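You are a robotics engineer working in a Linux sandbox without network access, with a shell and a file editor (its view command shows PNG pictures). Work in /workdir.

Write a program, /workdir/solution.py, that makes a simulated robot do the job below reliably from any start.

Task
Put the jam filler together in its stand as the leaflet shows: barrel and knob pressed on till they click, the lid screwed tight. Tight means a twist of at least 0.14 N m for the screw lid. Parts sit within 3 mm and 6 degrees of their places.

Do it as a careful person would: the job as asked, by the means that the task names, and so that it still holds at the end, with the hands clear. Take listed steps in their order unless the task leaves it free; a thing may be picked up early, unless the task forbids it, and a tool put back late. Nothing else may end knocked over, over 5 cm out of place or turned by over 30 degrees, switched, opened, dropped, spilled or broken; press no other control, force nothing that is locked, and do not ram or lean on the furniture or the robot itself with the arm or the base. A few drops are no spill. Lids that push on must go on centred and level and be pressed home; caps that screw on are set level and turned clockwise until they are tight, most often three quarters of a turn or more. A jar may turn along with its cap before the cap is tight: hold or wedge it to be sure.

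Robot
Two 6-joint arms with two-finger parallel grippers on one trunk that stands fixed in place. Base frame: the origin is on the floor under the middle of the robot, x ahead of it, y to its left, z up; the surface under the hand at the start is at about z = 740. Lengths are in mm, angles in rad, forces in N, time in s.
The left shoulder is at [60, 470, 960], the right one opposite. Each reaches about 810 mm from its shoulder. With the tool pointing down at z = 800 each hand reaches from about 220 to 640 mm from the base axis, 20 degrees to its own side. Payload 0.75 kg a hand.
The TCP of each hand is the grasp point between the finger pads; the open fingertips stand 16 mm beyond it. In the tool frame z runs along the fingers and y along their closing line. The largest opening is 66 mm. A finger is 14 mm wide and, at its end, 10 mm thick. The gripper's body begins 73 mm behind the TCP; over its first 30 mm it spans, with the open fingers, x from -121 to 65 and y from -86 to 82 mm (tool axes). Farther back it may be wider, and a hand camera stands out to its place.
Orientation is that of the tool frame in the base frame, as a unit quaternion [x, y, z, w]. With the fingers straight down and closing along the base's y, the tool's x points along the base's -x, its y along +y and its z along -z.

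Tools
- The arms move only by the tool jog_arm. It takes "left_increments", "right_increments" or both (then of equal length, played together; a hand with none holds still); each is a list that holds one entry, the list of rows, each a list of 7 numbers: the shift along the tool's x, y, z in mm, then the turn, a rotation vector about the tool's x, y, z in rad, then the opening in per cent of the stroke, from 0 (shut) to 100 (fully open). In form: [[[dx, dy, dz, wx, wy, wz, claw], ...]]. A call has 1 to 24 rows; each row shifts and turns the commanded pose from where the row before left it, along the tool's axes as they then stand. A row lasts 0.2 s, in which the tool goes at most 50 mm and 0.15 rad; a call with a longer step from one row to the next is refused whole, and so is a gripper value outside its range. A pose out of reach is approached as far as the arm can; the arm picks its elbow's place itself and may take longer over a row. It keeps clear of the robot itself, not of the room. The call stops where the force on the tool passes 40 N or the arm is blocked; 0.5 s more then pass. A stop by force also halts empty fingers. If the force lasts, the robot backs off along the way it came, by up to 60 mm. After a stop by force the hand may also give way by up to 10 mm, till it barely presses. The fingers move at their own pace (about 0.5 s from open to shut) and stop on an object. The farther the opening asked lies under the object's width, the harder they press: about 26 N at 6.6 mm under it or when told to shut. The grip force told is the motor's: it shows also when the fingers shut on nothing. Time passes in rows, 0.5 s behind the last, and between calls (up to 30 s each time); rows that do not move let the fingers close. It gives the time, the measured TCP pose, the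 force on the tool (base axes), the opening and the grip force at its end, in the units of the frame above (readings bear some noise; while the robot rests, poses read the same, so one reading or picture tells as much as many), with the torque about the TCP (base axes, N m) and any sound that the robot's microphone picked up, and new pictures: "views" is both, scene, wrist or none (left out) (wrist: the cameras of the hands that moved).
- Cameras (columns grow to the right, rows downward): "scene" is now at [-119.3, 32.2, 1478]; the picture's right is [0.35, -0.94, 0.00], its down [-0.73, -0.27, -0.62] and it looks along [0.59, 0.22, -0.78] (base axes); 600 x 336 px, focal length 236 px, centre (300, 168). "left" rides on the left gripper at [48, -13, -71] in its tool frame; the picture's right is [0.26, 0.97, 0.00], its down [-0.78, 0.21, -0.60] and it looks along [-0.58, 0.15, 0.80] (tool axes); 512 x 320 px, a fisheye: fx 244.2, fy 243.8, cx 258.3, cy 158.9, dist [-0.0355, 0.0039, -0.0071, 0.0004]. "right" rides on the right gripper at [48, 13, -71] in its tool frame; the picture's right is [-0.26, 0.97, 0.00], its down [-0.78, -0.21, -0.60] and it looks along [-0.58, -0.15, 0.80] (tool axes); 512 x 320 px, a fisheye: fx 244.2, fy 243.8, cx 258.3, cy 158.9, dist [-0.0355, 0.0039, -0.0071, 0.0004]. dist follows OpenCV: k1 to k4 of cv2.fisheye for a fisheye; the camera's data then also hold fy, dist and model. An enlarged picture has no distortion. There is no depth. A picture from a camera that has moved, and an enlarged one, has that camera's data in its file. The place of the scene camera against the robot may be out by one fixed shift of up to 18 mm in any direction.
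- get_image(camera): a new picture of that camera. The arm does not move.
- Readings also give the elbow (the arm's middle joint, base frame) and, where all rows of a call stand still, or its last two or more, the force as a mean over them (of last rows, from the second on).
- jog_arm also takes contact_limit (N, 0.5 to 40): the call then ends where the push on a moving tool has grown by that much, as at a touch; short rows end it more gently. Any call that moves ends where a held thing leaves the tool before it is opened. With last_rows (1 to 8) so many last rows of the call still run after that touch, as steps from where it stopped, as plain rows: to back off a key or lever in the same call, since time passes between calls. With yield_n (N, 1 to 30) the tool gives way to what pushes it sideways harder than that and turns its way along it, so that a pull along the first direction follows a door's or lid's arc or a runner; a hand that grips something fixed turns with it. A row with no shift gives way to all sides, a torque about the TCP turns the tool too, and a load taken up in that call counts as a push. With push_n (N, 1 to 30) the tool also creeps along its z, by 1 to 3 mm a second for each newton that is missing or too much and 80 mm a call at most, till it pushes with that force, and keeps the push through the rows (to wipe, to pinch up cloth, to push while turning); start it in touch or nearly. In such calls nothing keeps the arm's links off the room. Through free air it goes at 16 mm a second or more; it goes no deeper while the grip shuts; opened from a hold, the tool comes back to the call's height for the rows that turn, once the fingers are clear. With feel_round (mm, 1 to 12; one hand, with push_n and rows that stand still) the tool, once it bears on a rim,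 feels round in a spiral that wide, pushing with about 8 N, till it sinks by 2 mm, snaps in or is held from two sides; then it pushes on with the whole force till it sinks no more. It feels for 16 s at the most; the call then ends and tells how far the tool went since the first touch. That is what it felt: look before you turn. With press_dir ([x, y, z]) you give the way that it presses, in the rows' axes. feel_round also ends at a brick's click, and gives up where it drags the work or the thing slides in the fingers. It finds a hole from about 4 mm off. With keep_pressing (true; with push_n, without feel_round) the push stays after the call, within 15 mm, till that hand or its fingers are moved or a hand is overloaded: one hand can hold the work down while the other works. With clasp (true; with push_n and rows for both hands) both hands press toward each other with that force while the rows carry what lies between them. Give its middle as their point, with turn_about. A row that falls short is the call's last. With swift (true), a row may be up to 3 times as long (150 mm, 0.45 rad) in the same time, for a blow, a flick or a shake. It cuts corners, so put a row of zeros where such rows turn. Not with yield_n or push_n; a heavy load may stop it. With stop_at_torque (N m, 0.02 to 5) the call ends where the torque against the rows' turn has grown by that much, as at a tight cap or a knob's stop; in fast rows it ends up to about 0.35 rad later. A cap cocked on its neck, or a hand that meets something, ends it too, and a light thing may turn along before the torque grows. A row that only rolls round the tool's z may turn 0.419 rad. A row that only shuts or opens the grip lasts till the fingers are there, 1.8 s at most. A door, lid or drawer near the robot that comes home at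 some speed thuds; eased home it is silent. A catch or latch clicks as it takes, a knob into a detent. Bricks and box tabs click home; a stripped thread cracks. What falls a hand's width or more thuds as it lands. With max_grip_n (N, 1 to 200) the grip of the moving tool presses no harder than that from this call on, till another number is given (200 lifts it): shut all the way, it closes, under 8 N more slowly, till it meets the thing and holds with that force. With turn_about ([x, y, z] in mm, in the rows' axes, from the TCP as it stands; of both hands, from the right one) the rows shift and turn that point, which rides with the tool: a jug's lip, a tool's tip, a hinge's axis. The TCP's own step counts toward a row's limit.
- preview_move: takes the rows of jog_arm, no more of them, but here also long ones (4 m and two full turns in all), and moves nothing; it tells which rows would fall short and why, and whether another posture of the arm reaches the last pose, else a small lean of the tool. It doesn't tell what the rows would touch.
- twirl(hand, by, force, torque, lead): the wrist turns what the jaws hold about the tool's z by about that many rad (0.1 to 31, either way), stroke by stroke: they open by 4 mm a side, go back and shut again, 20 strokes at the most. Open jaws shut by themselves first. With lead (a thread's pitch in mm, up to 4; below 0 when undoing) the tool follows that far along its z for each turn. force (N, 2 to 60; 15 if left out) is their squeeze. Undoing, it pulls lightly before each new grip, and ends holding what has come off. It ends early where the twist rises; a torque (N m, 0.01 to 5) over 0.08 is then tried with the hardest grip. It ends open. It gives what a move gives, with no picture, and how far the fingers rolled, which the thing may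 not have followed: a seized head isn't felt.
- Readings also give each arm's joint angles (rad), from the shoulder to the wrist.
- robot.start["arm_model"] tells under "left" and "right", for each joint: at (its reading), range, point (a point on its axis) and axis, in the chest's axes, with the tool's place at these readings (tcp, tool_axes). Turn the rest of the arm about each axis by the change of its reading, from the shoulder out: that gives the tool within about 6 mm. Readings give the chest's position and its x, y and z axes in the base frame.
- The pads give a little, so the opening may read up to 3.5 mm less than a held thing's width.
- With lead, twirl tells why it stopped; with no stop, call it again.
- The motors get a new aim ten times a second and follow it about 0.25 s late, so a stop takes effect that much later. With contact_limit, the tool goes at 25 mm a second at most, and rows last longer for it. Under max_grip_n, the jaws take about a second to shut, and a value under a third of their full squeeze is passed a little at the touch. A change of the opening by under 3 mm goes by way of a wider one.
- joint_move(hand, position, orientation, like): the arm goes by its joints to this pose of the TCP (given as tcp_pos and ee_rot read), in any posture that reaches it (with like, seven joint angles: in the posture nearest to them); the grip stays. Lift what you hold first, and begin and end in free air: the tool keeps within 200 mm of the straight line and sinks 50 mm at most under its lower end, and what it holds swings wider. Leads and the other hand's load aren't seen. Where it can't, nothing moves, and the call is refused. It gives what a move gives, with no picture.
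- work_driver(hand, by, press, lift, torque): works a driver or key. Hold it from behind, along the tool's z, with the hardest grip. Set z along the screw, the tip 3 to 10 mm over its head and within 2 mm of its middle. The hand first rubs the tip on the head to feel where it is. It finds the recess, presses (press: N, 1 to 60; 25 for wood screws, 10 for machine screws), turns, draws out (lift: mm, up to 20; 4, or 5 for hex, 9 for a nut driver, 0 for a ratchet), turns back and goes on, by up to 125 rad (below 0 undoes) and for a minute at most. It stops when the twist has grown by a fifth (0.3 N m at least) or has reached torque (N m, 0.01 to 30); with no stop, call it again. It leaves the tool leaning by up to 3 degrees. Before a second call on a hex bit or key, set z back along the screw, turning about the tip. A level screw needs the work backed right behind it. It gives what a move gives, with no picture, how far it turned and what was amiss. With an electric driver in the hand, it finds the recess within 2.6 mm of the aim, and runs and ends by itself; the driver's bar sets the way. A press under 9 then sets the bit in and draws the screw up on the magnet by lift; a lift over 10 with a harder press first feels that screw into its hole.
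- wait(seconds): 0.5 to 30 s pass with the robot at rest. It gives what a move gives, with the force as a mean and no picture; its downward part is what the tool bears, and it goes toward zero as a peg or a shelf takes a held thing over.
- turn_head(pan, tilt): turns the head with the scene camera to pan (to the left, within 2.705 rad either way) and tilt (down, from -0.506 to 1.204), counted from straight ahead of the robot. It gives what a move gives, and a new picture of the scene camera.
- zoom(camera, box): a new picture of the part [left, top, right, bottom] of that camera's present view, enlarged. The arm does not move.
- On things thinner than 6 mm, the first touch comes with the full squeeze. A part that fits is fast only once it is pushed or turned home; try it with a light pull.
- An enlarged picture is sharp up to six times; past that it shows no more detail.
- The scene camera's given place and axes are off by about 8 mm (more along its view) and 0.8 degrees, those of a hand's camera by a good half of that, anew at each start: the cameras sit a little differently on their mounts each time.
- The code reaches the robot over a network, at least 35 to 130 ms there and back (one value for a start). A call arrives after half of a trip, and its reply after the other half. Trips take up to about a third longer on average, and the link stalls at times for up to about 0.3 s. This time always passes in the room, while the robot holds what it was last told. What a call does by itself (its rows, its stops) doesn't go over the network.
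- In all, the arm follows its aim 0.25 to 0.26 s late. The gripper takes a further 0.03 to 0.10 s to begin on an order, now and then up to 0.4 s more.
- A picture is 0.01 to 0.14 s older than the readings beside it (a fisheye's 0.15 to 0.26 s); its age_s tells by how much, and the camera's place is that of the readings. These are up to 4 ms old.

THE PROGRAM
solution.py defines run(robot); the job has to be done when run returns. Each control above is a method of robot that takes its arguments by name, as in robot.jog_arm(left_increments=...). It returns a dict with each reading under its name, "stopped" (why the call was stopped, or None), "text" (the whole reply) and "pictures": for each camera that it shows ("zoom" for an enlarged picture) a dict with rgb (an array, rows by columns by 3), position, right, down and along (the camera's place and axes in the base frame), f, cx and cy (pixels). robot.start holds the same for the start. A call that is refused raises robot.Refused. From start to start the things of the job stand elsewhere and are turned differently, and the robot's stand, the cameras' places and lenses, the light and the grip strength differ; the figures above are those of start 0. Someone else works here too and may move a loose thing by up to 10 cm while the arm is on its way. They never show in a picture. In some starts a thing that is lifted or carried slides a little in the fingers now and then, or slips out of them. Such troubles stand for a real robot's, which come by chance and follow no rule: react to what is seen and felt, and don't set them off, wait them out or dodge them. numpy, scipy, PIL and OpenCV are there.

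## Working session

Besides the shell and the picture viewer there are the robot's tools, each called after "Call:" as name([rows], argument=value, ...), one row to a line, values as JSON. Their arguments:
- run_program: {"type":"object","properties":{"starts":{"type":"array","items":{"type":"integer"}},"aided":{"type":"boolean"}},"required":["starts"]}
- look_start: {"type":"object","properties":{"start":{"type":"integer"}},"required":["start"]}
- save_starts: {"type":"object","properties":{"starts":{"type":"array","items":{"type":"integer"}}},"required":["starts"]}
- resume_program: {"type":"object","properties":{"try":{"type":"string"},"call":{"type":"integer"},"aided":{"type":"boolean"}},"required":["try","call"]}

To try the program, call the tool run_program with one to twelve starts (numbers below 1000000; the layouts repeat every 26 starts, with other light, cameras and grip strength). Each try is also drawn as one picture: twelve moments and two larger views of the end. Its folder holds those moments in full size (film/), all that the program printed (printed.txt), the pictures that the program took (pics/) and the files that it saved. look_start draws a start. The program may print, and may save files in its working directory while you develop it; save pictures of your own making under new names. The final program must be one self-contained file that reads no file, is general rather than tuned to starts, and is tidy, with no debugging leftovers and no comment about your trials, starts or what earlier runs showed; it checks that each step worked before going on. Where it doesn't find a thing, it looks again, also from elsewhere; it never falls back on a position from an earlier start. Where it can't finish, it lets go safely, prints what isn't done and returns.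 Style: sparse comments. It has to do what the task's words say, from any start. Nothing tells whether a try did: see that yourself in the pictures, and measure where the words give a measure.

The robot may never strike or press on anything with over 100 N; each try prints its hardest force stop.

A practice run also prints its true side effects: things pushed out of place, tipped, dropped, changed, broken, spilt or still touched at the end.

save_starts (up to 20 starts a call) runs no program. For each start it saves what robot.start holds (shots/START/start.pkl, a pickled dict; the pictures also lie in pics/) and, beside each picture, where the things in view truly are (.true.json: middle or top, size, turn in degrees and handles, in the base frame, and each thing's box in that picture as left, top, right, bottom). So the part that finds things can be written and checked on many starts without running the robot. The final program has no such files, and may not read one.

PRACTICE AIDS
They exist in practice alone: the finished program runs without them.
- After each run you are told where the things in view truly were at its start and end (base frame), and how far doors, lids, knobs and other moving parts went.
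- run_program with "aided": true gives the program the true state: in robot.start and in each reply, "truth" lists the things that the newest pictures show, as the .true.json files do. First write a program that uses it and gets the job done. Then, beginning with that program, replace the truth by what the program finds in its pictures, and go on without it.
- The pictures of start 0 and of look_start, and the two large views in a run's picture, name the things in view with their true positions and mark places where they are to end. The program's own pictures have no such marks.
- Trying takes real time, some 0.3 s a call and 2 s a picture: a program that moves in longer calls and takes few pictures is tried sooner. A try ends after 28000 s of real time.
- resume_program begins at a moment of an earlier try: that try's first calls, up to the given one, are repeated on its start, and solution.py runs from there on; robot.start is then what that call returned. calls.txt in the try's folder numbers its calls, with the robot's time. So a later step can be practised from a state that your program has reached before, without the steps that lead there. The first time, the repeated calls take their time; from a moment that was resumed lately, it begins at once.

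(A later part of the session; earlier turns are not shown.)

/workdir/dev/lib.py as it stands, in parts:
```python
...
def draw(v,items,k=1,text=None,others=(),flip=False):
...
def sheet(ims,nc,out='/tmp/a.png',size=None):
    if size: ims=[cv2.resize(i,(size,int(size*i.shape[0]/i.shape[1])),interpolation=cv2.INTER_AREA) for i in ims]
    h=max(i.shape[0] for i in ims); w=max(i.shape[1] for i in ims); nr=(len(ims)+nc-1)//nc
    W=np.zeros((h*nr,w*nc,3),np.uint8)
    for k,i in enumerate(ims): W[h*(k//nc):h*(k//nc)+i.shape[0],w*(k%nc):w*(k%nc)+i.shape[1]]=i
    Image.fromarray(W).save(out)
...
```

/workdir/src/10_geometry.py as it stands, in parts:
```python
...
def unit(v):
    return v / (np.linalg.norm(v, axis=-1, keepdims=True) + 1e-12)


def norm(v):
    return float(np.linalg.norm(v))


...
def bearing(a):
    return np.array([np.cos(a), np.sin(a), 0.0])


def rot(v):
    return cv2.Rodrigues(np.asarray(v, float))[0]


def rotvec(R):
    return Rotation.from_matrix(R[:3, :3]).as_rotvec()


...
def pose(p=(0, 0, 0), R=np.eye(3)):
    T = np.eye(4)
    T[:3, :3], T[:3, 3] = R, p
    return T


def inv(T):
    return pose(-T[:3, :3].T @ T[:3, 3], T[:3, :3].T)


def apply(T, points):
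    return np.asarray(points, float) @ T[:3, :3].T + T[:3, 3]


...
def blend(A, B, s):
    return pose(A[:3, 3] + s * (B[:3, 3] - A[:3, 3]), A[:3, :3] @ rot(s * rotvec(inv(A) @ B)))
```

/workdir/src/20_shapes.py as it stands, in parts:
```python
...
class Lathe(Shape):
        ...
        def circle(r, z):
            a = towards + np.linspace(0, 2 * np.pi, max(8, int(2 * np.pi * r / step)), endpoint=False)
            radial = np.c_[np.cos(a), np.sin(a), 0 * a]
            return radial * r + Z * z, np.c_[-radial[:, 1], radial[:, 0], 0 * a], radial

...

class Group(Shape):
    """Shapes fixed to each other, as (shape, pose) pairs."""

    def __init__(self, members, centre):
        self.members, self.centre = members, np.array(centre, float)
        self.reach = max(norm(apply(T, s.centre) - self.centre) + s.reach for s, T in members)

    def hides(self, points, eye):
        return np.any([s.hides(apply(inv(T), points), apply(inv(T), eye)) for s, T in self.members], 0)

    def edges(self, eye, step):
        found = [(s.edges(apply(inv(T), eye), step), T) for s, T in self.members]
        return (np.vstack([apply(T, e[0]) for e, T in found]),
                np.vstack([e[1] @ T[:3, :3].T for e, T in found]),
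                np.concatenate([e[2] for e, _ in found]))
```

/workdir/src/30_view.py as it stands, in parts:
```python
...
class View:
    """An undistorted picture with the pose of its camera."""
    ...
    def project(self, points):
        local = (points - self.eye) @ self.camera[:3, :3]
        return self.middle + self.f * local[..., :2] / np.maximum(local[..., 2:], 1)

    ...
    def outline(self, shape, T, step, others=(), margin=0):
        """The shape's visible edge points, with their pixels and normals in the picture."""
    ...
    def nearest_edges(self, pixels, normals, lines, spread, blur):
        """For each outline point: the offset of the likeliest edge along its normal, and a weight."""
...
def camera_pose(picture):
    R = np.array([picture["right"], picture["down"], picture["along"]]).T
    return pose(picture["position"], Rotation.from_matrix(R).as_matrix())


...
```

```bash
cd /workdir; python3 - <<'E'
exec(open('dev/lib.py').read())
d=pickle.load(open('runs/011_start15/grip.pkl','rb'))
ims=[]
for k in (4,5,7,8,9,11):
    s,p,P,R,o=d[k]
    im=(255*(p['rgb']/255.)**0.5).astype(np.uint8)
    v=View(p); T=pose(P,R)
    for sg in (1,-1):
        for pt in [(0,sg*o/2,16),(0,sg*o/2,0),(0,sg*o/2,-20)]:
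            cv2.circle(im,tuple(np.round(v.project(apply(T,pt))).astype(int)),3,(255,0,0),-1)
    ims.append(np.ascontiguousarray(im[::-1,::-1]))
    print(s,o,p['f'],p['cx'],p['cy'],(inv(T)@v.camera)[:3].round(3).tolist())
sheet(ims,3)
E
```

```text
right 66.0 464.9 256.6 247.2 [[-0.254, -0.778, -0.575, 47.785], [0.967, -0.203, -0.153, 12.657], [0.003, -0.595, 0.804, -70.772]]
right 40.0 464.9 256.6 247.2 [[-0.255, -0.777, -0.575, 47.729], [0.967, -0.204, -0.153, 12.745], [0.001, -0.595, 0.804, -70.976]]
right 0.1 464.9 256.6 247.2 [[-0.257, -0.777, -0.575, 47.66], [0.966, -0.206, -0.154, 12.961], [0.001, -0.596, 0.803, -70.976]]
left 65.8 464.9 256.6 247.2 [[0.257, -0.777, -0.574, 47.124], [0.966, 0.207, 0.152, -11.897], [0.001, -0.594, 0.804, -71.931]]
left 40.0 464.9 256.6 247.2 [[0.258, -0.776, -0.575, 47.21], [0.966, 0.207, 0.154, -11.999], [-0.0, -0.596, 0.803, -71.86]]
left 0.0 464.9 256.6 247.2 [[0.257, -0.776, -0.577, 47.267], [0.967, 0.206, 0.153, -11.948], [0.0, -0.596, 0.803, -71.896]]
```

View /tmp/a.png

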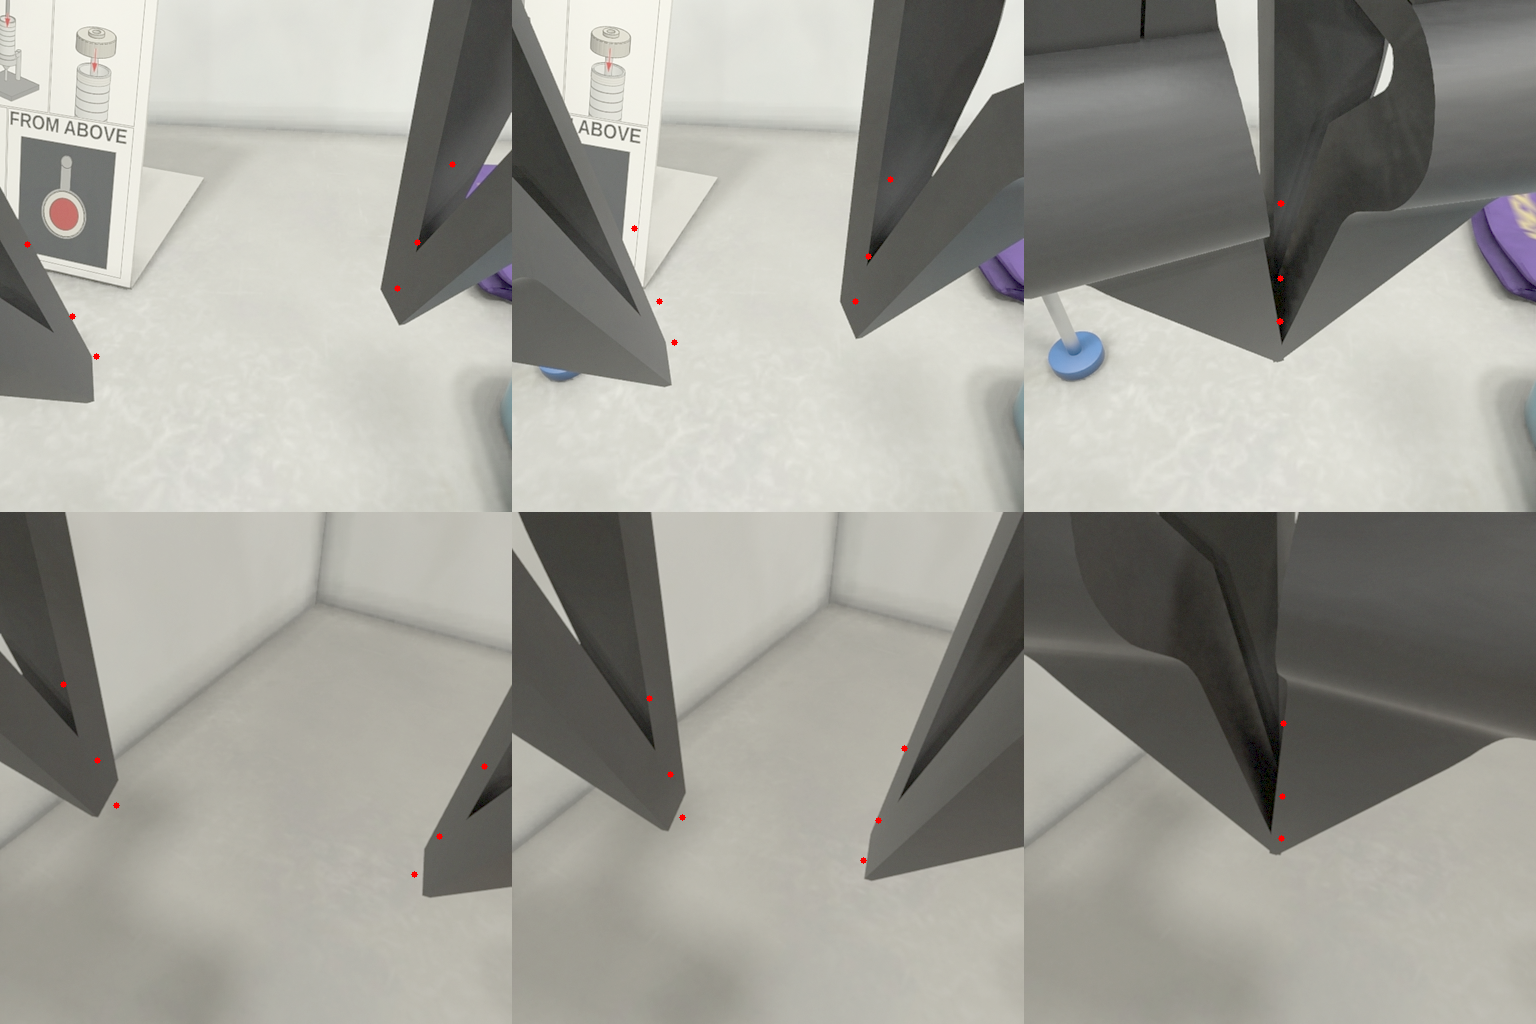

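```bash
cd /workdir; python3 - <<'E'
s=open('src/20_shapes.py').read()
s=s.replace('''class Group(Shape):''','''class Taper(Shape):
    """A convex body between two rectangles (x0, x1, y0, y1, z); its contour shows, but not at the second."""

    def __init__(self, *ends):
        corners = np.array([[(x0, y0, z), (x1, y0, z), (x1, y1, z), (x0, y1, z)] for x0, x1, y0, y1, z in ends], float)
        self.centre = corners.mean((0, 1))
        self.reach = np.linalg.norm(corners - self.centre, axis=2).max()
        tip, root = corners
        normals = unit(np.vstack([np.cross(np.roll(tip, -1, 0) - tip, root - tip), Z, Z]))
        self.anchors = np.vstack([tip, tip[0], root[0]])
        self.normals = normals * np.sign(((self.anchors - self.centre) * normals).sum(1))[:, None]
        self.creases = ([(tip[i], root[i], i - 1 + 4 * (i == 0), i) for i in range(4)]
                        + [(tip[i], tip[(i + 1) % 4], i, 4) for i in range(4)])

    def hides(self, points, eye):
        depth = (self.anchors * self.normals).sum(1) - points @ self.normals.T - 0.05
        rate = (eye - points) @ self.normals.T
        crossing = depth / np.where(rate == 0, 1e-9, rate)
        return np.where(rate < 0, crossing, 0).max(1).clip(0) < np.where(rate >= 0, crossing, 1).min(1)

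    def edges(self, eye, step):
        facing = ((eye - self.anchors) * self.normals).sum(1) > 0
        points, tangents = [], []
        for a, b, i, j in self.creases:
            if facing[i] != facing[j]:
                count = round(norm(b - a) / step)
                points += [a + (b - a) * (k + 0.5) / count for k in range(count)]
                tangents += [unit(b - a)] * count
        return np.reshape(points, (-1, 3)), np.reshape(tangents, (-1, 3)), np.zeros(len(points), bool)


class Group(Shape):''')
open('src/20_shapes.py','w').write(s)
E
cat > dev/fing.py <<'E'
exec(open('/workdir/dev/lib.py').read())
d=pickle.load(open('runs/011_start15/grip.pkl','rb'))
def fingers(o,p):
    a,t0,b0,b1,s,t1,g=p
    return Group([(Taper((-a,a,sg*(o/2+g),sg*(o/2+g+t0),16),(-b0,b1,sg*(o/2+s),sg*(o/2+t1),-12)),np.eye(4)) for sg in (1,-1)],(0,0,5))
data=[]
for k in (4,5,6,8,9,10):
    s,p,P,R,o=d[k]; data.append((s,View(p,inv(pose(P,R))@camera_pose(p)),o))
x=np.array([4.5,1.5,12,12,0.5,7,0, 0,0,0, 0,0,0.])
def T_of(x,s): return pose(x[7:10] if s=='right' else x[10:13])
for it,w in enumerate([12,12,8,8,5,5,3,3,2,2,1.5,1.5]):
    H=np.diag([1/9]*7+[1/100]*6); g=np.zeros(13); Q=[]
    for s,v,o in data:
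        sh=fingers(o,x[:7]); T=T_of(x,s)
        P,px,n,l=v.outline(sh,T,1.0)
        off,wt=v.nearest_edges(px,n,l,w,1.0); Q.append(wt.mean())
        # jacobian through bilinear coordinates
        loc=P-T[:3,3]; sg=np.sign(loc[:,1]); u=(16-loc[:,2])/28
        a,t0,b0,b1,ss,t1,gg=x[:7]
        x0=-a+(a-b0)*u; x1=a+(b1-a)*u; cx=(loc[:,0]-x0)/(x1-x0)
        y0=gg+(ss-gg)*u; y1=gg+t0+(t1-gg-t0)*u; cy=(abs(loc[:,1])-o/2-y0)/(y1-y0)
        pull=np.stack([((v.project(P+0.1*e)-px)*n).sum(1)/0.1 for e in np.eye(3)],1)
        J=np.zeros((len(P),13))
        J[:,0]=pull[:,0]*(1-u)*(2*cx-1); J[:,1]=pull[:,1]*sg*(1-u)*cy
        J[:,2]=-pull[:,0]*u*(1-cx); J[:,3]=pull[:,0]*u*cx
        J[:,4]=pull[:,1]*sg*u*(1-cy); J[:,5]=pull[:,1]*sg*u*cy; J[:,6]=0
        i=7 if s=='right' else 10; J[:,i:i+3]=pull
        W=wt/w**2; H+=J.T@(J*W[:,None]); g+=J.T@(W*off)
    x+=np.linalg.solve(H,g); print(x,np.array(Q))
ims=[]
for s,v,o in data:
    v.rgb=255*(v.rgb/255)**0.6; ims.append(draw(v,[(fingers(o,x[:7]),T_of(x,s))],flip=True))
sheet(ims,3)
E
python3 dev/fing.py
```

```text
[ 4.66  0.91 11.35 11.54  0.7   6.22  0.    0.45  1.5   0.7   2.58 -0.53 -4.11] [0.59 0.72 0.69 0.81 0.87 0.91]
[ 4.86  0.49 11.46 11.19  0.98  5.92  0.    1.14  1.99  0.43  2.59 -0.49 -3.44] [0.72 0.86 0.88 0.95 0.93 0.87]
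[ 5.03  0.02 13.45 10.74  1.97  6.32  0.    1.3   2.09  0.74  2.58 -0.36 -3.06] [0.73 0.86 0.82 0.89 0.87 0.83]
[ 5.16 -0.39 14.35 10.1   2.31  7.08  0.    1.5   2.1   1.05  2.74 -0.33 -3.04] [0.74 0.87 0.83 0.87 0.85 0.81]
[ 5.15 -0.58 14.61  9.53  2.42  8.47  0.    1.6   2.15  1.29  2.65 -0.25 -3.08] [0.7  0.78 0.74 0.8  0.78 0.75]
[ 5.37 -1.65 14.86  8.11  2.45 11.38  0.    1.86  2.17  1.62  2.83 -0.23 -3.21] [0.71 0.75 0.68 0.8  0.77 0.75]
[ 5.49 -2.51 14.68  6.76  2.34 14.81  0.    2.07  2.19  1.86  2.81 -0.19 -3.21] [0.62 0.6  0.58 0.69 0.66 0.65]
[ 5.51 -2.92 14.63  6.16  2.31 16.92  0.    2.14  2.19  2.13  2.78 -0.19 -3.27] [0.63 0.58 0.55 0.69 0.67 0.71]
[ 5.31 -2.43 14.3   7.06  2.27 15.95  0.    2.08  2.19  2.42  2.5  -0.19 -2.98] [0.53 0.5  0.51 0.61 0.62 0.69]
[ 4.83 -0.91 13.75  8.91  2.25 13.85  0.    1.7   2.18  2.76  1.98 -0.19 -2.86] [0.56 0.52 0.51 0.65 0.68 0.73]
[ 4.55 -0.01 13.35  9.93  2.2  12.46  0.    1.54  2.17  3.05  1.65 -0.2  -2.58] [0.53 0.51 0.49 0.71 0.76 0.76]
[ 4.49  0.22 13.24 10.12  2.18 12.27  0.    1.54  2.16  3.2   1.57 -0.2  -2.55] [0.57 0.55 0.5  0.77 0.83 0.79]
```

View /tmp/a.png

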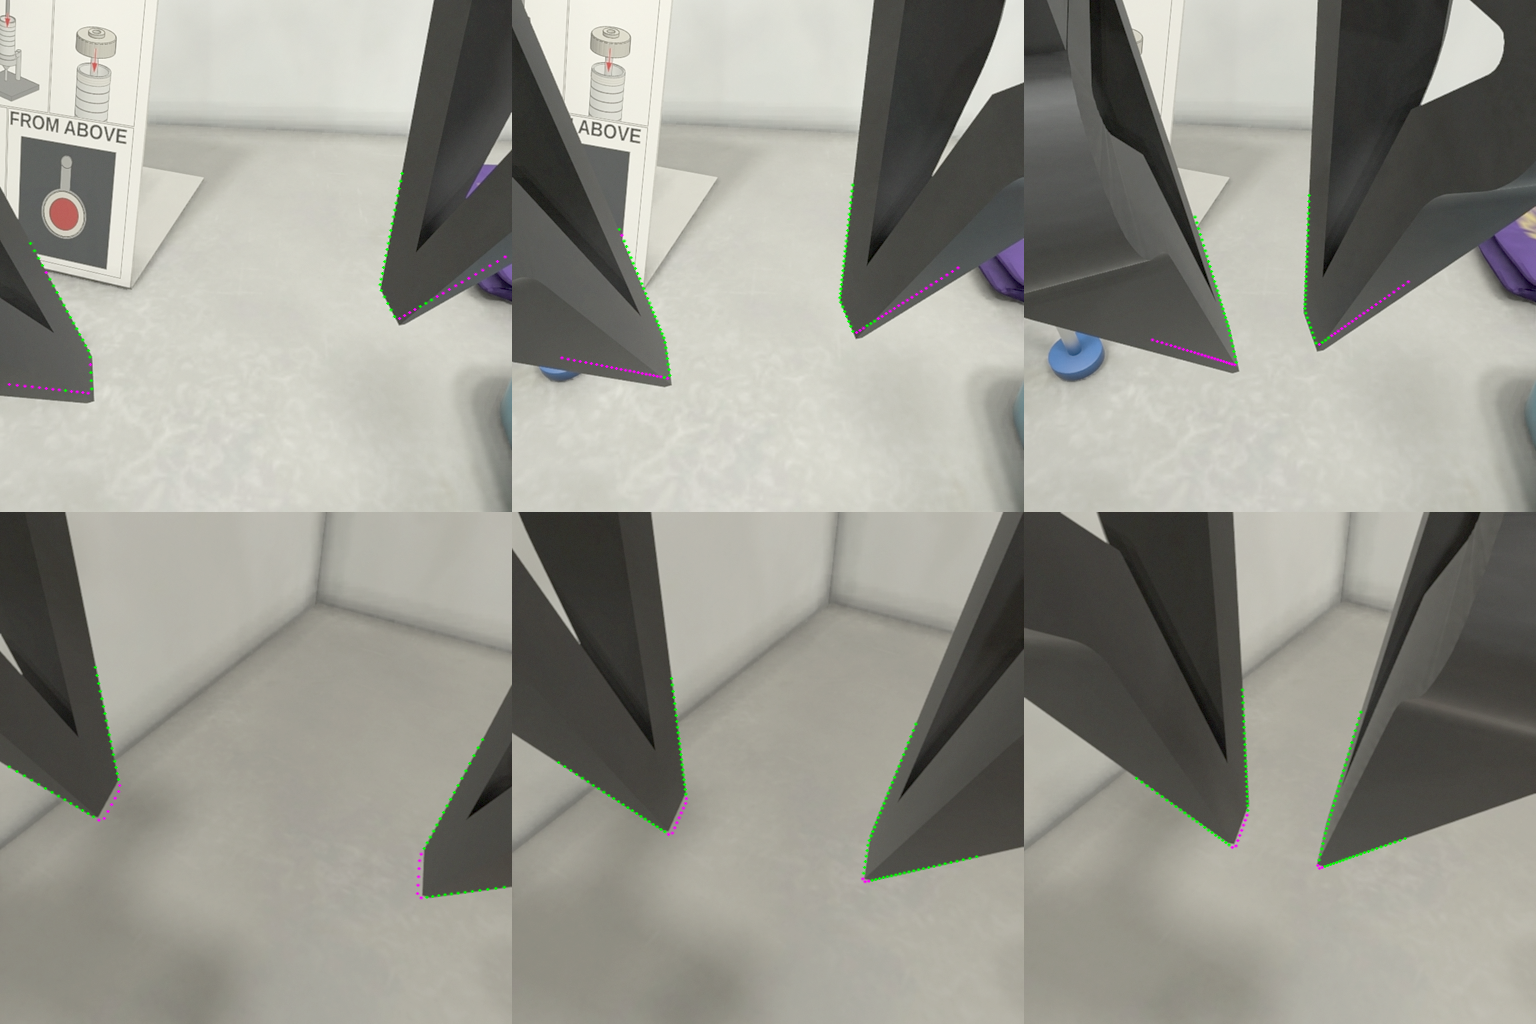

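```bash
cd /workdir; python3 - <<'E'
s=open('dev/fing.py').read()
s=s.replace("data.append((s,View(p,","print(np.percentile(p['rgb'][...,1],[5,15,25,50,75])); p=dict(p,rgb=np.maximum(p['rgb'],0.55*np.percentile(p['rgb'],75)));data.append((s,View(p,")
s=s.replace("x=np.array([4.5,1.5,12,12,0.5,7,0,","x=np.array([5,1.5,12,12,1,12,0,").replace("[12,12,8,8,5,5,3,3,2,2,1.5,1.5]","[16]*5+[8]*5+[4]*8+[2]*12")
s=s.replace("print(x,np.array(Q))","(it%5==4) and print(x,np.array(Q))")
open('dev/fing.py','w').write(s)
E
python3 dev/fing.py
```

```text
[ 28.  48. 140. 180. 189.]
[ 17.  32.  48. 178. 189.]
[ 14.  24.  33. 137. 174.]
[ 23.  82.  97. 119. 131.]
[ 17.  27.  42. 116. 130.]
[ 17.  26.  30. 104. 137.]
[ 5.12  1.38 13.85 10.8   2.19 13.23  0.    2.13  2.16  3.99  1.54 -0.26 -5.09] [0.89 0.97 0.99 0.97 0.98 0.99]
[ 5.15  1.33 13.94 10.68  2.23 13.39  0.    2.15  2.16  3.94  1.56 -0.25 -5.08] [0.89 0.96 0.99 0.97 0.98 0.98]
[ 5.15  1.34 13.96 10.67  2.23 13.37  0.    2.15  2.16  3.93  1.56 -0.25 -5.07] [0.87 0.96 0.97 0.97 0.98 0.97]
[ 5.15  1.34 13.97 10.67  2.24 13.38  0.    2.14  2.16  3.92  1.56 -0.25 -5.07] [0.81 0.93 0.92 0.96 0.97 0.94]
[ 5.15  1.34 13.97 10.67  2.24 13.38  0.    2.14  2.16  3.91  1.56 -0.25 -5.07] [0.81 0.93 0.92 0.96 0.97 0.94]
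[ 5.15  1.34 13.97 10.67  2.24 13.38  0.    2.14  2.16  3.91  1.56 -0.25 -5.07] [0.81 0.93 0.92 0.96 0.97 0.94]
```

```bash
cd /workdir; cat >> src/25_models.py <<'E'


def fingertips(opening):
    return Group([(Taper((-5.15, 5.15, s * opening / 2, s * (opening / 2 + 1.35), 16),
                         (-14, 10.7, s * (opening / 2 + 2.25), s * (opening / 2 + 13.4), -12)), pose())
                  for s in (1, -1)], (0, 0, 5))


def fingers(opening):
    """Both fingers down to their roots, a little oversize: what they may hide from the hand's camera."""
    ends = [((-6, 6.2, -0.5, 2, 16.5), (-27, 21, 3, 32, -52)), ((-25, 30, 1, 32, -46), (-25, 32, 1, 32, -68))]
    return Group([(Taper(*[(x0, x1, s * (opening / 2 + y0), s * (opening / 2 + y1), z) for x0, x1, y0, y1, z in e]),
                   pose()) for e in ends for s in (1, -1)], (0, 0, -25))
E
cat > src/40_kinematics.py <<'E'
# ---------------------------------------------------------------- kinematics

JOINT_AXES = (Z, Y, Y, Z, Y, Z)
LINKS = [pose(p) for p in ((0, 0, 0), (60, 0, 300), (0, 0, 300), (0, 0, 0), (0, 0, 0), (0, 0, 199.7))]
LOWEST = np.array([-2.9, -1.7, 0.42, -2.95, 0.25, -2.95])
HIGHEST = np.array([2.9, 1.15, 2.8, 2.95, 1.85, 2.95])


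def chain(shoulder, q):
    """The frames of the six joints, then the tool's."""
    T, frames = pose(shoulder), []
    for axis, link, value in zip(JOINT_AXES, LINKS, q):
        frames.append(T @ pose(R=rot(axis * value)))
        T = frames[-1] @ link
    return frames + [T]


def jacobian(shoulder, q):
    """Shift and turn of the tool for each joint's turn."""
    *frames, tool = chain(shoulder, q)
    axes = np.array([T[:3, :3] @ a for T, a in zip(frames, JOINT_AXES)])
    return np.c_[np.cross(axes, tool[:3, 3] - [T[:3, 3] for T in frames]), axes].T


def inverse(shoulder, T):
    """Joint angles for one or many tool poses, with the wrist bent down; out of reach the arm is straight."""
    upper, kink, fore = np.hypot(60, 300), np.arctan2(60, 300), 300
    x, y, z = np.moveaxis(T[..., :3, 3] - 199.7 * T[..., :3, 2] - shoulder, -1, 0)
    yaw, out = np.arctan2(y, x), np.hypot(x, y)
    bend = np.arccos(np.clip((out ** 2 + z ** 2 - upper ** 2 - fore ** 2) / (2 * upper * fore), -1, 1))
    lean = np.arctan2(out, z) - np.arctan2(fore * np.sin(bend), upper + fore * np.cos(bend))
    forearm = Rotation.from_euler("ZY", np.stack([yaw, lean + bend], -1)).as_matrix()
    M = np.swapaxes(forearm, -1, -2) @ T[..., :3, :3]
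    return np.stack([yaw, lean - kink, bend + kink, np.arctan2(M[..., 1, 2], M[..., 0, 2]),
                     np.arccos(np.clip(M[..., 2, 2], -1, 1)), np.arctan2(M[..., 2, 1], -M[..., 2, 0])], -1)


def tool_axes(heading, pitch):
    """Fingers down, leaning by pitch towards the heading, closing across it."""
    return rot(Z * heading) @ rot(Y * (np.pi - pitch))


E
cat > /tmp/e.py <<'E'
import pickle
def run(robot):
    rng=np.random.default_rng(int(robot.start['left_tcp_pos'][0]*10))
    out=[]
    for side,sg in (('right',-1),('left',1)):
        S=np.array([60,470.*sg,960])
        def rd(r):
            q=np.array(r[side+'_joint angles'])[[0,1,3,4,5,6]]
            if side=='left': q[[0,3,5]]*=-1
            return q
        if side=='right':
            r=robot.joint_move(hand='left',position=[290,540,1080],orientation=Rotation.from_matrix(tool_axes(0.3,0)).as_quat().tolist())
        else:
            r=robot.joint_move(hand='right',position=[290,-540,1080],orientation=Rotation.from_matrix(tool_axes(-0.3,0)).as_quat().tolist())
        for rad,z,pitch,dh in [(380,960,0,0),(470,920,0.3,0.5),(560,900,0.1,-0.3),(640,900,0.6,0.4),(700,900,0.7,0)][:5 if side=='right' else 3]:
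            h=-sg*0.95
            T=pose(S+rad*bearing(h)+Z*(z-960),tool_axes(h+dh,pitch))
            r=robot.joint_move(hand=side,position=T[:3,3].tolist(),orientation=Rotation.from_matrix(T[:3,:3]).as_quat().tolist())
            q0=inverse(S,T); qc=q0.copy()
            out.append((side,'jm',qc.copy(),rd(r),r[side+'_contact_force'],r[side+'_wrist_torque'],r[side+'_tcp_pos'],r['time']))
            W=np.array([.012,.03,.015,.012,.015,.015])
            seq=[]
            for k in range(2):
                s=rng.choice([-1,1],6)
                seq+=[(s*W*1.3,1),(s*W*1.45,1),(s*W*1.6,1),(s*W*1.6,3),(-s*W*1.3,1),(-s*W*1.45,1),(-s*W*1.5,1),(-s*W*1.55,1)]
            for d,n in seq:
                qn=q0+d+np.array([0,-.025,0,0,0,0]); A=chain(S,qc)[-1]; B=chain(S,qn)[-1]
                n=max(n,int(np.ceil(norm(B[:3,3]-A[:3,3])/40)))
                rows=[]
                for i in range(n):
                    D=inv(blend(A,B,i/n))@blend(A,B,(i+1)/n); rows.append([*D[:3,3],*rotvec(D),100])
                r=robot.jog_arm(**{side+'_increments':[np.array(rows).tolist()]}); qc=qn
                out.append((side,'jog',qc.copy(),rd(r),r[side+'_contact_force'],r[side+'_wrist_torque'],r[side+'_tcp_pos'],r['time'],r.get(side+'_mean force')))
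    pickle.dump((out,{k:v for k,v in r.items() if k!='pictures'}),open('lag.pkl','wb'))
E
cat src/10_geometry.py src/40_kinematics.py /tmp/e.py > solution.py
```

```text
(no output)
```

Call:
run_program(starts=[2,13,21], aided=true)

```text
start 2: the program ran to its end; ended at 128 s after 138 calls; force stops 0; side effects: none; picture: runs/014_start2/film.png
truly, at the start (base frame, mm): filler stand middle [344.0, 18.0, 782.0], turned -162.0 degrees; long nozzle middle [561.0, 303.0, 781.0], turned 37.0 degrees; piston middle [317.0, 232.0, 796.0], turned -161.0 degrees; stop collar middle [556.0, -51.0, 746.0], turned -162.0 degrees; barrel middle [558.0, 28.0, 780.0], turned 56.0 degrees; screw lid middle [306.0, 156.0, 751.0], turned -63.0 degrees; knob middle [526.0, 195.0, 760.0], turned 173.0 degrees; drying board middle [440.0, 250.0, 777.0], turned -90.0 degrees; filler leaflet middle [722.0, 106.0, 873.0], turned -91.0 degrees
truly, at the end (base frame, mm): filler stand middle [344.0, 18.0, 782.0], turned -162.0 degrees; long nozzle middle [561.0, 303.0, 781.0], turned 37.0 degrees; piston middle [317.0, 232.0, 796.0], turned -161.0 degrees; stop collar middle [556.0, -51.0, 746.0], turned -162.0 degrees; screw lid middle [306.0, 156.0, 751.0], turned -63.0 degrees; knob middle [526.0, 195.0, 760.0], turned 173.0 degrees; drying board middle [440.0, 250.0, 777.0], turned -90.0 degrees; filler leaflet middle [722.0, 106.0, 873.0], turned -91.0 degrees

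start 13: the program ran to its end; ended at 130 s after 138 calls; force stops 0; side effects: none; picture: runs/014_start13/film.png
truly, at the start (base frame, mm): filler stand middle [373.0, -199.0, 782.0], turned -17.0 degrees; long nozzle middle [562.0, 334.0, 781.0], turned 116.0 degrees; piston middle [338.0, -3.0, 796.0], turned -66.0 degrees; stop collar middle [567.0, 157.0, 746.0], turned -56.0 degrees; barrel middle [470.0, 78.0, 780.0], turned 30.0 degrees; screw lid middle [306.0, 141.0, 751.0], turned -52.0 degrees; knob middle [558.0, 52.0, 751.0], turned 173.0 degrees; drying board middle [440.0, 250.0, 777.0], turned -90.0 degrees; filler leaflet middle [742.0, 75.0, 873.0], turned -92.0 degrees
truly, at the end (base frame, mm): filler stand middle [409.0, -290.0, 782.0], turned -15.0 degrees; long nozzle middle [562.0, 334.0, 781.0], turned 116.0 degrees; piston middle [338.0, -3.0, 796.0], turned -66.0 degrees; stop collar middle [567.0, 157.0, 746.0], turned -56.0 degrees; barrel middle [470.0, 78.0, 780.0], turned 30.0 degrees; screw lid middle [306.0, 141.0, 751.0], turned -52.0 degrees; knob middle [558.0, 52.0, 751.0], turned 173.0 degrees; drying board middle [440.0, 250.0, 777.0], turned -90.0 degrees; filler leaflet middle [742.0, 75.0, 873.0], turned -92.0 degrees

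start 21: the program ran to its end; ended at 131 s after 138 calls; force stops 0; side effects: none; picture: runs/014_start21/film.png
truly, at the start (base frame, mm): filler stand middle [508.0, -204.0, 782.0], turned 120.0 degrees; long nozzle middle [539.0, 76.0, 781.0], turned -100.0 degrees; piston middle [555.0, -51.0, 796.0], turned -15.0 degrees; stop collar middle [299.0, 113.0, 746.0], turned -44.0 degrees; barrel middle [537.0, 384.0, 780.0], turned -173.0 degrees; screw lid middle [397.0, 40.0, 760.0], turned 47.0 degrees; knob middle [601.0, 225.0, 751.0], turned -48.0 degrees; drying board middle [440.0, 150.0, 777.0], turned -90.0 degrees
truly, at the end (base frame, mm): filler stand middle [508.0, -204.0, 782.0], turned 120.0 degrees; long nozzle middle [539.0, 76.0, 781.0], turned -100.0 degrees; piston middle [555.0, -51.0, 796.0], turned -15.0 degrees; stop collar middle [299.0, 113.0, 746.0], turned -44.0 degrees; barrel middle [537.0, 384.0, 780.0], turned -173.0 degrees; screw lid middle [397.0, 40.0, 760.0], turned 47.0 degrees; knob middle [601.0, 225.0, 751.0], turned -48.0 degrees; drying board middle [440.0, 150.0, 777.0], turned -90.0 degrees; filler leaflet middle [759.0, 28.0, 873.0], turned -88.0 degrees
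```

```bash
cd /workdir; python3 - <<'E'
exec(open('dev/lib.py').read())
np.set_printoptions(precision=1,suppress=True,linewidth=170)
out,r=pickle.load(open('runs/014_start21/lag.pkl','rb'))
print([k for k in r]); 
S=np.array([60,-470.,960]); prev=None
for o in out[17:51]:
    side,k,qc,q,F,Tq,p,t=o[:8]
    J=jacobian(S,q); tau=J.T@np.r_[np.array(F)/1000,Tq]
    print(k,'dq',(q-prev)*1000 if prev is not None else '', 'lag',(q-qc)*1000,'tau',np.round(tau,2).tolist(), (np.array(p)-chain(S,q)[-1][:3,3])); prev=q
E
```

```text
['stopped', 'text', 'time', 'left_tcp_pos', 'left_ee_rot', 'left_contact_force', 'left_wrist_torque', 'left_opening', 'left_gripper_force', 'left_joint angles', 'left_elbow', 'right_tcp_pos', 'right_ee_rot', 'right_contact_force', 'right_wrist_torque', 'right_opening', 'right_gripper_force', 'right_joint angles', 'right_elbow', "left joints allow a turn about the tool's z of", 'chest position', 'chest axes', 'head pan, tilt', 'truth']
jm dq  lag [ 4.6 -1.2 15.7 -4.5  3.1  5.7] tau [0.23, 0.32, 1.47, -0.04, 0.96, -0.01] [ 0.2 -0.7 -0.4]
jog dq [-18.  21. -29. -10.  -9.   9.] lag [ 2.2  5.8  6.2  1.1 13.6 -4.8] tau [0.06, -0.35, 1.03, -0.02, 0.86, -0.0] [-0.6 -0.5 -0.5]
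jog dq [ -2.   4.  -2.  -7. -10.   3.] lag [ 2.   5.3  6.5 -4.1  5.9 -4.1] tau [0.03, 0.01, 0.85, -0.01, 0.61, 0.02] [-0.6  0.1  0.4]
jog dq [-3.  3.  0.  0.  0.  2.] lag [ 0.8  3.8  8.7 -2.3  8.1 -4.3] tau [-0.16, -0.22, 0.91, -0.12, 0.69, 0.0] [ 0.  -0.3 -0.4]
jog dq [ 0.  2. -2.  0.  0.  0.] lag [ 0.8  5.8  6.7 -2.3  8.1 -4.3] tau [0.43, 0.24, 1.2, 0.0, 0.75, -0.06] [-0.  -0.5  0. ]
jog dq [ 28. -49.  35.  31.  29. -37.] lag [-6.  43.8 -1.8 -6.1 -6.4  2.2] tau [-0.17, -0.16, -1.37, -0.01, -0.96, -0.03] [ 0.  -0.2  0.4]
jog dq [ 2. -7.  5.  7.  5. -7.] lag [-5.8 41.3  1.  -0.9 -3.6 -2.6] tau [-0.07, -0.01, -1.07, 0.04, -0.8, 0.02] [-0.6 -0.3 -0.2]
jog dq [ 1. -1.  0.  0.  0.  0.] lag [-5.4 41.8  0.2 -1.5 -4.4 -1.8] tau [-0.06, 0.52, -0.77, 0.03, -0.8, 0.03] [-0.4 -0.7 -0.6]
jog dq [ 2. -2.  2.  0.  0.  0.] lag [-4.  41.3  1.5 -2.1 -5.1 -1.1] tau [-0.09, 0.1, -1.09, 0.01, -0.83, -0.02] [-0.  -0.3  0.3]
jog dq [  2.  43. -26.  -2. -34.   4.] lag [ 1.  -1.2 18.2 -1.1  3.6 -0.8] tau [-0.32, 0.82, 1.76, -0.24, 0.93, 0.03] [ 0.2 -0.3  0.2]
jog dq [ 2.  7. -5. -1. -4.  3.] lag [ 1.2  1.3 15.5 -3.9  1.9  4.4] tau [-0.35, -0.3, 1.15, -0.13, 0.95, 0.02] [ 0.  -0.1 -0.1]
jog dq [ 1.  7. -4.  0. -3.  0.] lag [ 0.4  3.8 13.7 -5.7  1.1  6.7] tau [0.16, 0.51, 1.54, -0.04, 0.93, 0.03] [ 0.  -0.2  0.3]
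jog dq [ 0.  0. -1.  0.  0.  0.] lag [ 0.4  3.8 12.7 -5.7  1.1  6.7] tau [0.09, -0.18, 0.64, -0.01, 0.59, -0.03] [ 0. -0.  0.]
jog dq [-26. -45.  22. -33.  38.  44.] lag [ 9.2 45.8 -8.8 -3.9 -4.4  7.2] tau [0.12, 0.13, -1.21, 0.17, -0.9, 0.04] [-0.2 -0.4 -0.4]
jog dq [-5. -7.  4. -2.  7.  0.] lag [ 6.  43.3 -7.  -4.1  0.4  4.9] tau [0.09, 0.12, -1.18, 0.15, -0.93, 0.05] [-0.  -0.4  0.2]
jog dq [-2. -2.  0.  0.  3.  0.] lag [ 4.6 42.8 -7.8 -3.5  2.6  4.2] tau [-0.07, 0.21, -1.02, 0.04, -0.84, -0.02] [-0.7 -0.2  0.1]
jog dq [ 0. -1.  3.  0.  0.  0.] lag [ 5.2 43.3 -5.5 -2.9  1.9  3.4] tau [0.09, -0.04, -1.47, 0.16, -1.0, 0.03] [-0.1 -0.2  0.7]
jm dq [  89.  471. -696. -210.  379.  956.] lag [-2.9  6.9 14.7  1.5 -3.1 -5.1] tau [-0.02, 0.97, 2.07, 0.03, 1.39, 0.01] [-0.1 -0.1  0.8]
jog dq [ 12. -19.   5. -12.  16.  16.] lag [-6.5 51.9  0.2  5.1 -6.6 -8.6] tau [0.68, -0.12, -1.59, 0.25, -1.47, 0.02] [-0.4  0.   0.7]
jog dq [ 2. -7.  4. -2.  2.  2.] lag [-6.3 49.4  2.   4.9 -6.9 -8.9] tau [-0.24, -0.5, -1.97, -0.05, -1.64, -0.01] [-0.4 -0.   0.2]
jog dq [ 2. -6.  3.  0.  5.  2.] lag [-6.1 47.9  2.7  6.7 -4.1 -9.1] tau [0.16, -0.1, -1.79, 0.05, -1.67, -0.0] [-0.4  0.1  0.7]
jog dq [ 2. -1.  2.  0.  0.  0.] lag [-4.1 46.9  4.7  6.7 -4.1 -9.1] tau [0.17, -0.35, -1.75, 0.15, -1.52, 0.03] [ 0.5 -0.4  0.9]
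jog dq [-27.  42. -32.  21. -35. -27.] lag [ 3.7  1.9 16.2 -7.1  4.4  7.4] tau [-0.27, 1.01, 1.98, -0.1, 1.43, 0.03] [-0.8 -0.2 -0.1]
jog dq [ 0. 10. -7.  0. -3. -1.] lag [ 5.5  7.4 11.5 -8.9  3.6  8.6] tau [-0.37, 0.4, 1.74, -0.14, 1.51, 0.01] [-0.3 -0.1  0.3]
jog dq [-5.  5. -8.  9.  0. -6.] lag [ 1.1 10.9  4.2 -0.5  4.4  3.4] tau [0.09, 0.9, 2.22, 0.05, 1.6, 0.05] [-0.2  0.2 -0.2]
jog dq [ 0.  4. -4.  0.  0. -1.] lag [ 1.7 13.4  1.  -1.1  5.1  3.1] tau [0.09, 0.77, 1.92, 0.01, 1.38, -0.01] [-0.1 -0.2 -0.1]
jog dq [ 30. -44.  33.   0.  41.  35.] lag [-2.5 54.9 -8.8  1.9  3.4 -4.6] tau [-0.09, -0.45, -1.78, -0.03, -1.49, 0.01] [-0.  -0.6  0.3]
jog dq [ 2. -2.  0.  0.  4.  5.] lag [ -2.3  57.4 -11.    0.1   5.1  -1.9] tau [-0.16, 0.06, -1.37, -0.06, -1.38, 0.02] [-0.2 -0.6 -0.4]
jog dq [ 1. -5.  4.  0.  3.  3.] lag [-3.1 56.9 -9.3 -1.7  5.9 -1.1] tau [0.03, -0.48, -1.56, 0.02, -1.3, 0.0] [-0.7  0.1  0.4]
jog dq [ 2. -2.  0.  0.  0.  0.] lag [-1.1 54.9 -9.3 -1.7  5.9 -1.1] tau [-0.43, 0.06, -1.28, -0.16, -1.28, 0.0] [ 0.  -0.7 -0.5]
jog dq [-33.  34. -16. -28. -48. -43.] lag [ 0.7  1.9 18.2  5.1  1.4 -0.6] tau [0.68, 0.35, 1.35, 0.29, 1.18, 0.03] [-0.2  0.   0.3]
jog dq [-2.  6. -2. -2. -4. -4.] lag [ 0.5  3.4 18.5  4.9 -0.4 -2.4] tau [0.29, 0.64, 1.85, 0.19, 1.47, 0.03] [-0.5 -0.   0.3]
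jog dq [-2.  4. -5.  0.  0. -2.] lag [-0.9  5.9 14.2  5.5  0.4 -3.6] tau [0.32, 0.75, 1.93, 0.14, 1.49, 0.04] [-1.   0.1 -0.2]
jog dq [ 0.  2.  0.  0. -2.  0.] lag [-0.3  6.4 15.   6.1 -0.9 -2.9] tau [-0.27, 0.28, 1.39, -0.06, 1.26, 0.02] [-0.8  0.1  0.7]
```

```bash
cd /workdir; python3 - <<'E'
exec(open('dev/lib.py').read())
np.set_printoptions(precision=1,suppress=True,linewidth=170)
for st in (2,13,21):
  out,r=pickle.load(open(f'runs/014_start{st}/lag.pkl','rb'))
  print(st)
  for b in range(0,len(out),17):
    B=out[b:b+17]; S=np.array([60,470. if B[0][0]=='left' else -470,960])
    Q=np.array([o[3] for o in B]); L=(Q-np.array([o[2] for o in B]))[1:]*1000; D=np.diff(Q,axis=0)*1000
    fr=chain(S,Q[0]); rr=[norm((fr[i][:3,3]-S)[:2]) for i in (2,4,6)]
    print(B[0][0][0],np.round(rr),'plus',np.array([L[D[:,i]>1.5,i].mean() for i in range(6)]),'minus',np.array([L[D[:,i]<-1.5,i].mean() for i in range(6)]),'sd',np.array([L[D[:,i]>1.5,i].std() for i in range(6)]))
E
```

```text
2
r [106. 389. 381.] plus [-1.4  2.4 -5.1 -2.9 -0.6 -3.5] minus [ 4.  35.8 10.8  3.   3.   2. ] sd [1.4 3.8 3.  2.3 2.7 0. ]
r [145. 419. 464.] plus [-2.2  3.6 -3.4 -3.4 -0.6 -1.3] minus [ 3.2 43.5 14.6 -1.2  2.1  3.4] sd [1.8 2.3 2.2 0.9 3.5 2.5]
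r [246. 542. 556.] plus [-1.8  6.9 -3.3  0.6  0.2 -4.3] minus [ 2.5 52.7  4.4  1.   5.5  2.6] sd [1.8 1.8 4.4 1.4 7.1 2.4]
r [249. 539. 639.] plus [-2.6 10.4 -6.3 -3.7  5.3 -0.2] minus [ 1.8 55.8  8.6 -3.5  2.   2.2] sd [1.1 3.3 4.1 1.5 2.  5.3]
r [275. 571. 695.] plus [-2.6  8.9  0.9 -3.5  3.9 -1.1] minus [ 3.2 57.1  8.6 -0.1  1.1  3.2] sd [0.5 5.3 9.4 3.1 4.9 1. ]
l [ 96. 381. 376.] plus [-3.3  2.7 -2.1 -3.4 -1.5  0.3] minus [ 3.2 38.  10.1  2.   2.8  5.6] sd [1.6 0.9 0.9 3.1 1.4 5.5]
l [145. 419. 465.] plus [-0.8  3.7 -2.8 -6.7 -3.2  2.2] minus [ 3.3 41.1 11.8 -3.1  7.6  2.8] sd [1.6 2.2 1.4 3.8 2.9 3.3]
l [246. 542. 557.] plus [-1.5  8.6  1.5 -1.4  3.1 -2.3] minus [ 1.  51.7  8.4  3.1  3.2  1.4] sd [1.  2.2 4.4 1.3 0.5 0.9]
13
r [106. 388. 380.] plus [-2.4  1.4  0.4 -0.6 -3.7 -0. ] minus [ 2.5 33.6 11.4  1.   8.   3.1] sd [1.2 2.  1.3 1.8 5.  0.9]
r [145. 419. 464.] plus [-0.9  3.5  2.4 -3.1 -1.4 -1.7] minus [-0.1 42.6  7.1 -2.2  7.6  2.9] sd [2.  2.9 0.2 2.9 2.6 5.1]
r [245. 541. 557.] plus [ 1.   7.8  1.6 -3.9 -4.7 -0.2] minus [ 2.9 49.6 13.2  0.5  2.6  5.1] sd [1.5 6.4 5.5 2.3 3.8 1.2]
r [250. 540. 638.] plus [-2.3 12.3 -4.5 -1.8  3.6 -1. ] minus [ 4.1 49.6  0.9 -4.8 10.3  0.8] sd [0.7 2.4 7.9 2.4 8.6 7.6]
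r [275. 571. 695.] plus [ -2.2  12.6 -13.6  -2.2  10.1  -2.7] minus [ 0.6 62.6  0.9  1.6  9.4  0.3] sd [ 1.2  5.  10.3  2.6  3.1  4.3]
l [ 95. 379. 375.] plus [-2.3  6.7 -0.8 -1.7 -3.9 -5.9] minus [-3.4 37.3 13.9  2.6 -0.1  2.6] sd [2.9 4.9 2.7 1.2 2.9 4.4]
l [145. 419. 464.] plus [-4.2  4.3 -7.  -2.7  1.   3.1] minus [ 4.3 48.4  7.6 -0.6  5.7  2. ] sd [2.  1.7 4.8 2.5 2.6 2.7]
l [245. 541. 557.] plus [-4.1  6.  -9.5 -3.7 -3.9 -4.4] minus [ 4.4 52.6 13.2  6.2 13.2  8. ] sd [1.6 3.7 0.2 2.5 5.5 3.2]
21
r [106. 389. 380.] plus [-0.9  1.7 -0.6 -0.6 -2.9 -4.8] minus [ 2.4 36.  11.4  2.9  1.   2.5] sd [1.3 1.9 1.2 1.  4.3 3.4]
r [144. 417. 464.] plus [-2.8  3.5 -3.5 -3.5 -2.3 -0.4] minus [ 4.1 43.1 11.1 -2.4  5.2 -0.2] sd [3.2 2.4 3.9 2.6 3.3 4.6]
r [246. 541. 557.] plus [-4.1  6.4 -1.4 -3.8 -0.5 -5.7] minus [ 1.  53.3 12.   5.   1.6  0.8] sd [2.  3.9 5.6 3.3 5.5 3.3]
r [250. 539. 638.] plus [-2.3  8.  11.2 -1.7 -3.1 -1. ] minus [ 2.4 53.5  8.6 -1.   5.1 -1.7] sd [1.3 3.7 2.3 4.2 6.5 5.4]
r [275. 571. 695.] plus [-1.7 10.2  7.9  1.8  2.5  1.3] minus [ 3.  54.4  9.4 -3.8  3.2 -1.5] sd [1.1 1.5 1.4 2.7 1.  4.7]
l [ 95. 380. 375.] plus [-2.5  2.3  0.4 -3.2 -5.3 -1. ] minus [ 3.6 36.  14.1  1.5  5.   4. ] sd [1.6 1.5 0.3 0.6 3.3 2. ]
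l [145. 419. 464.] plus [-1.   5.9 -4.5 -2.4 -1.2  2.6] minus [ 5.  44.   6.3 -2.3  6.8  2.2] sd [1.1 2.4 3.1 2.  3.9 4.6]
l [245. 541. 556.] plus [-1.5 15.6 -7.8 -2.5 -3.6 -2. ] minus [ 0.6 53.1 10.2  2.6  2.8  4.7] sd [0.2 0.8 6.5 1.8 3.8 2.3]
```

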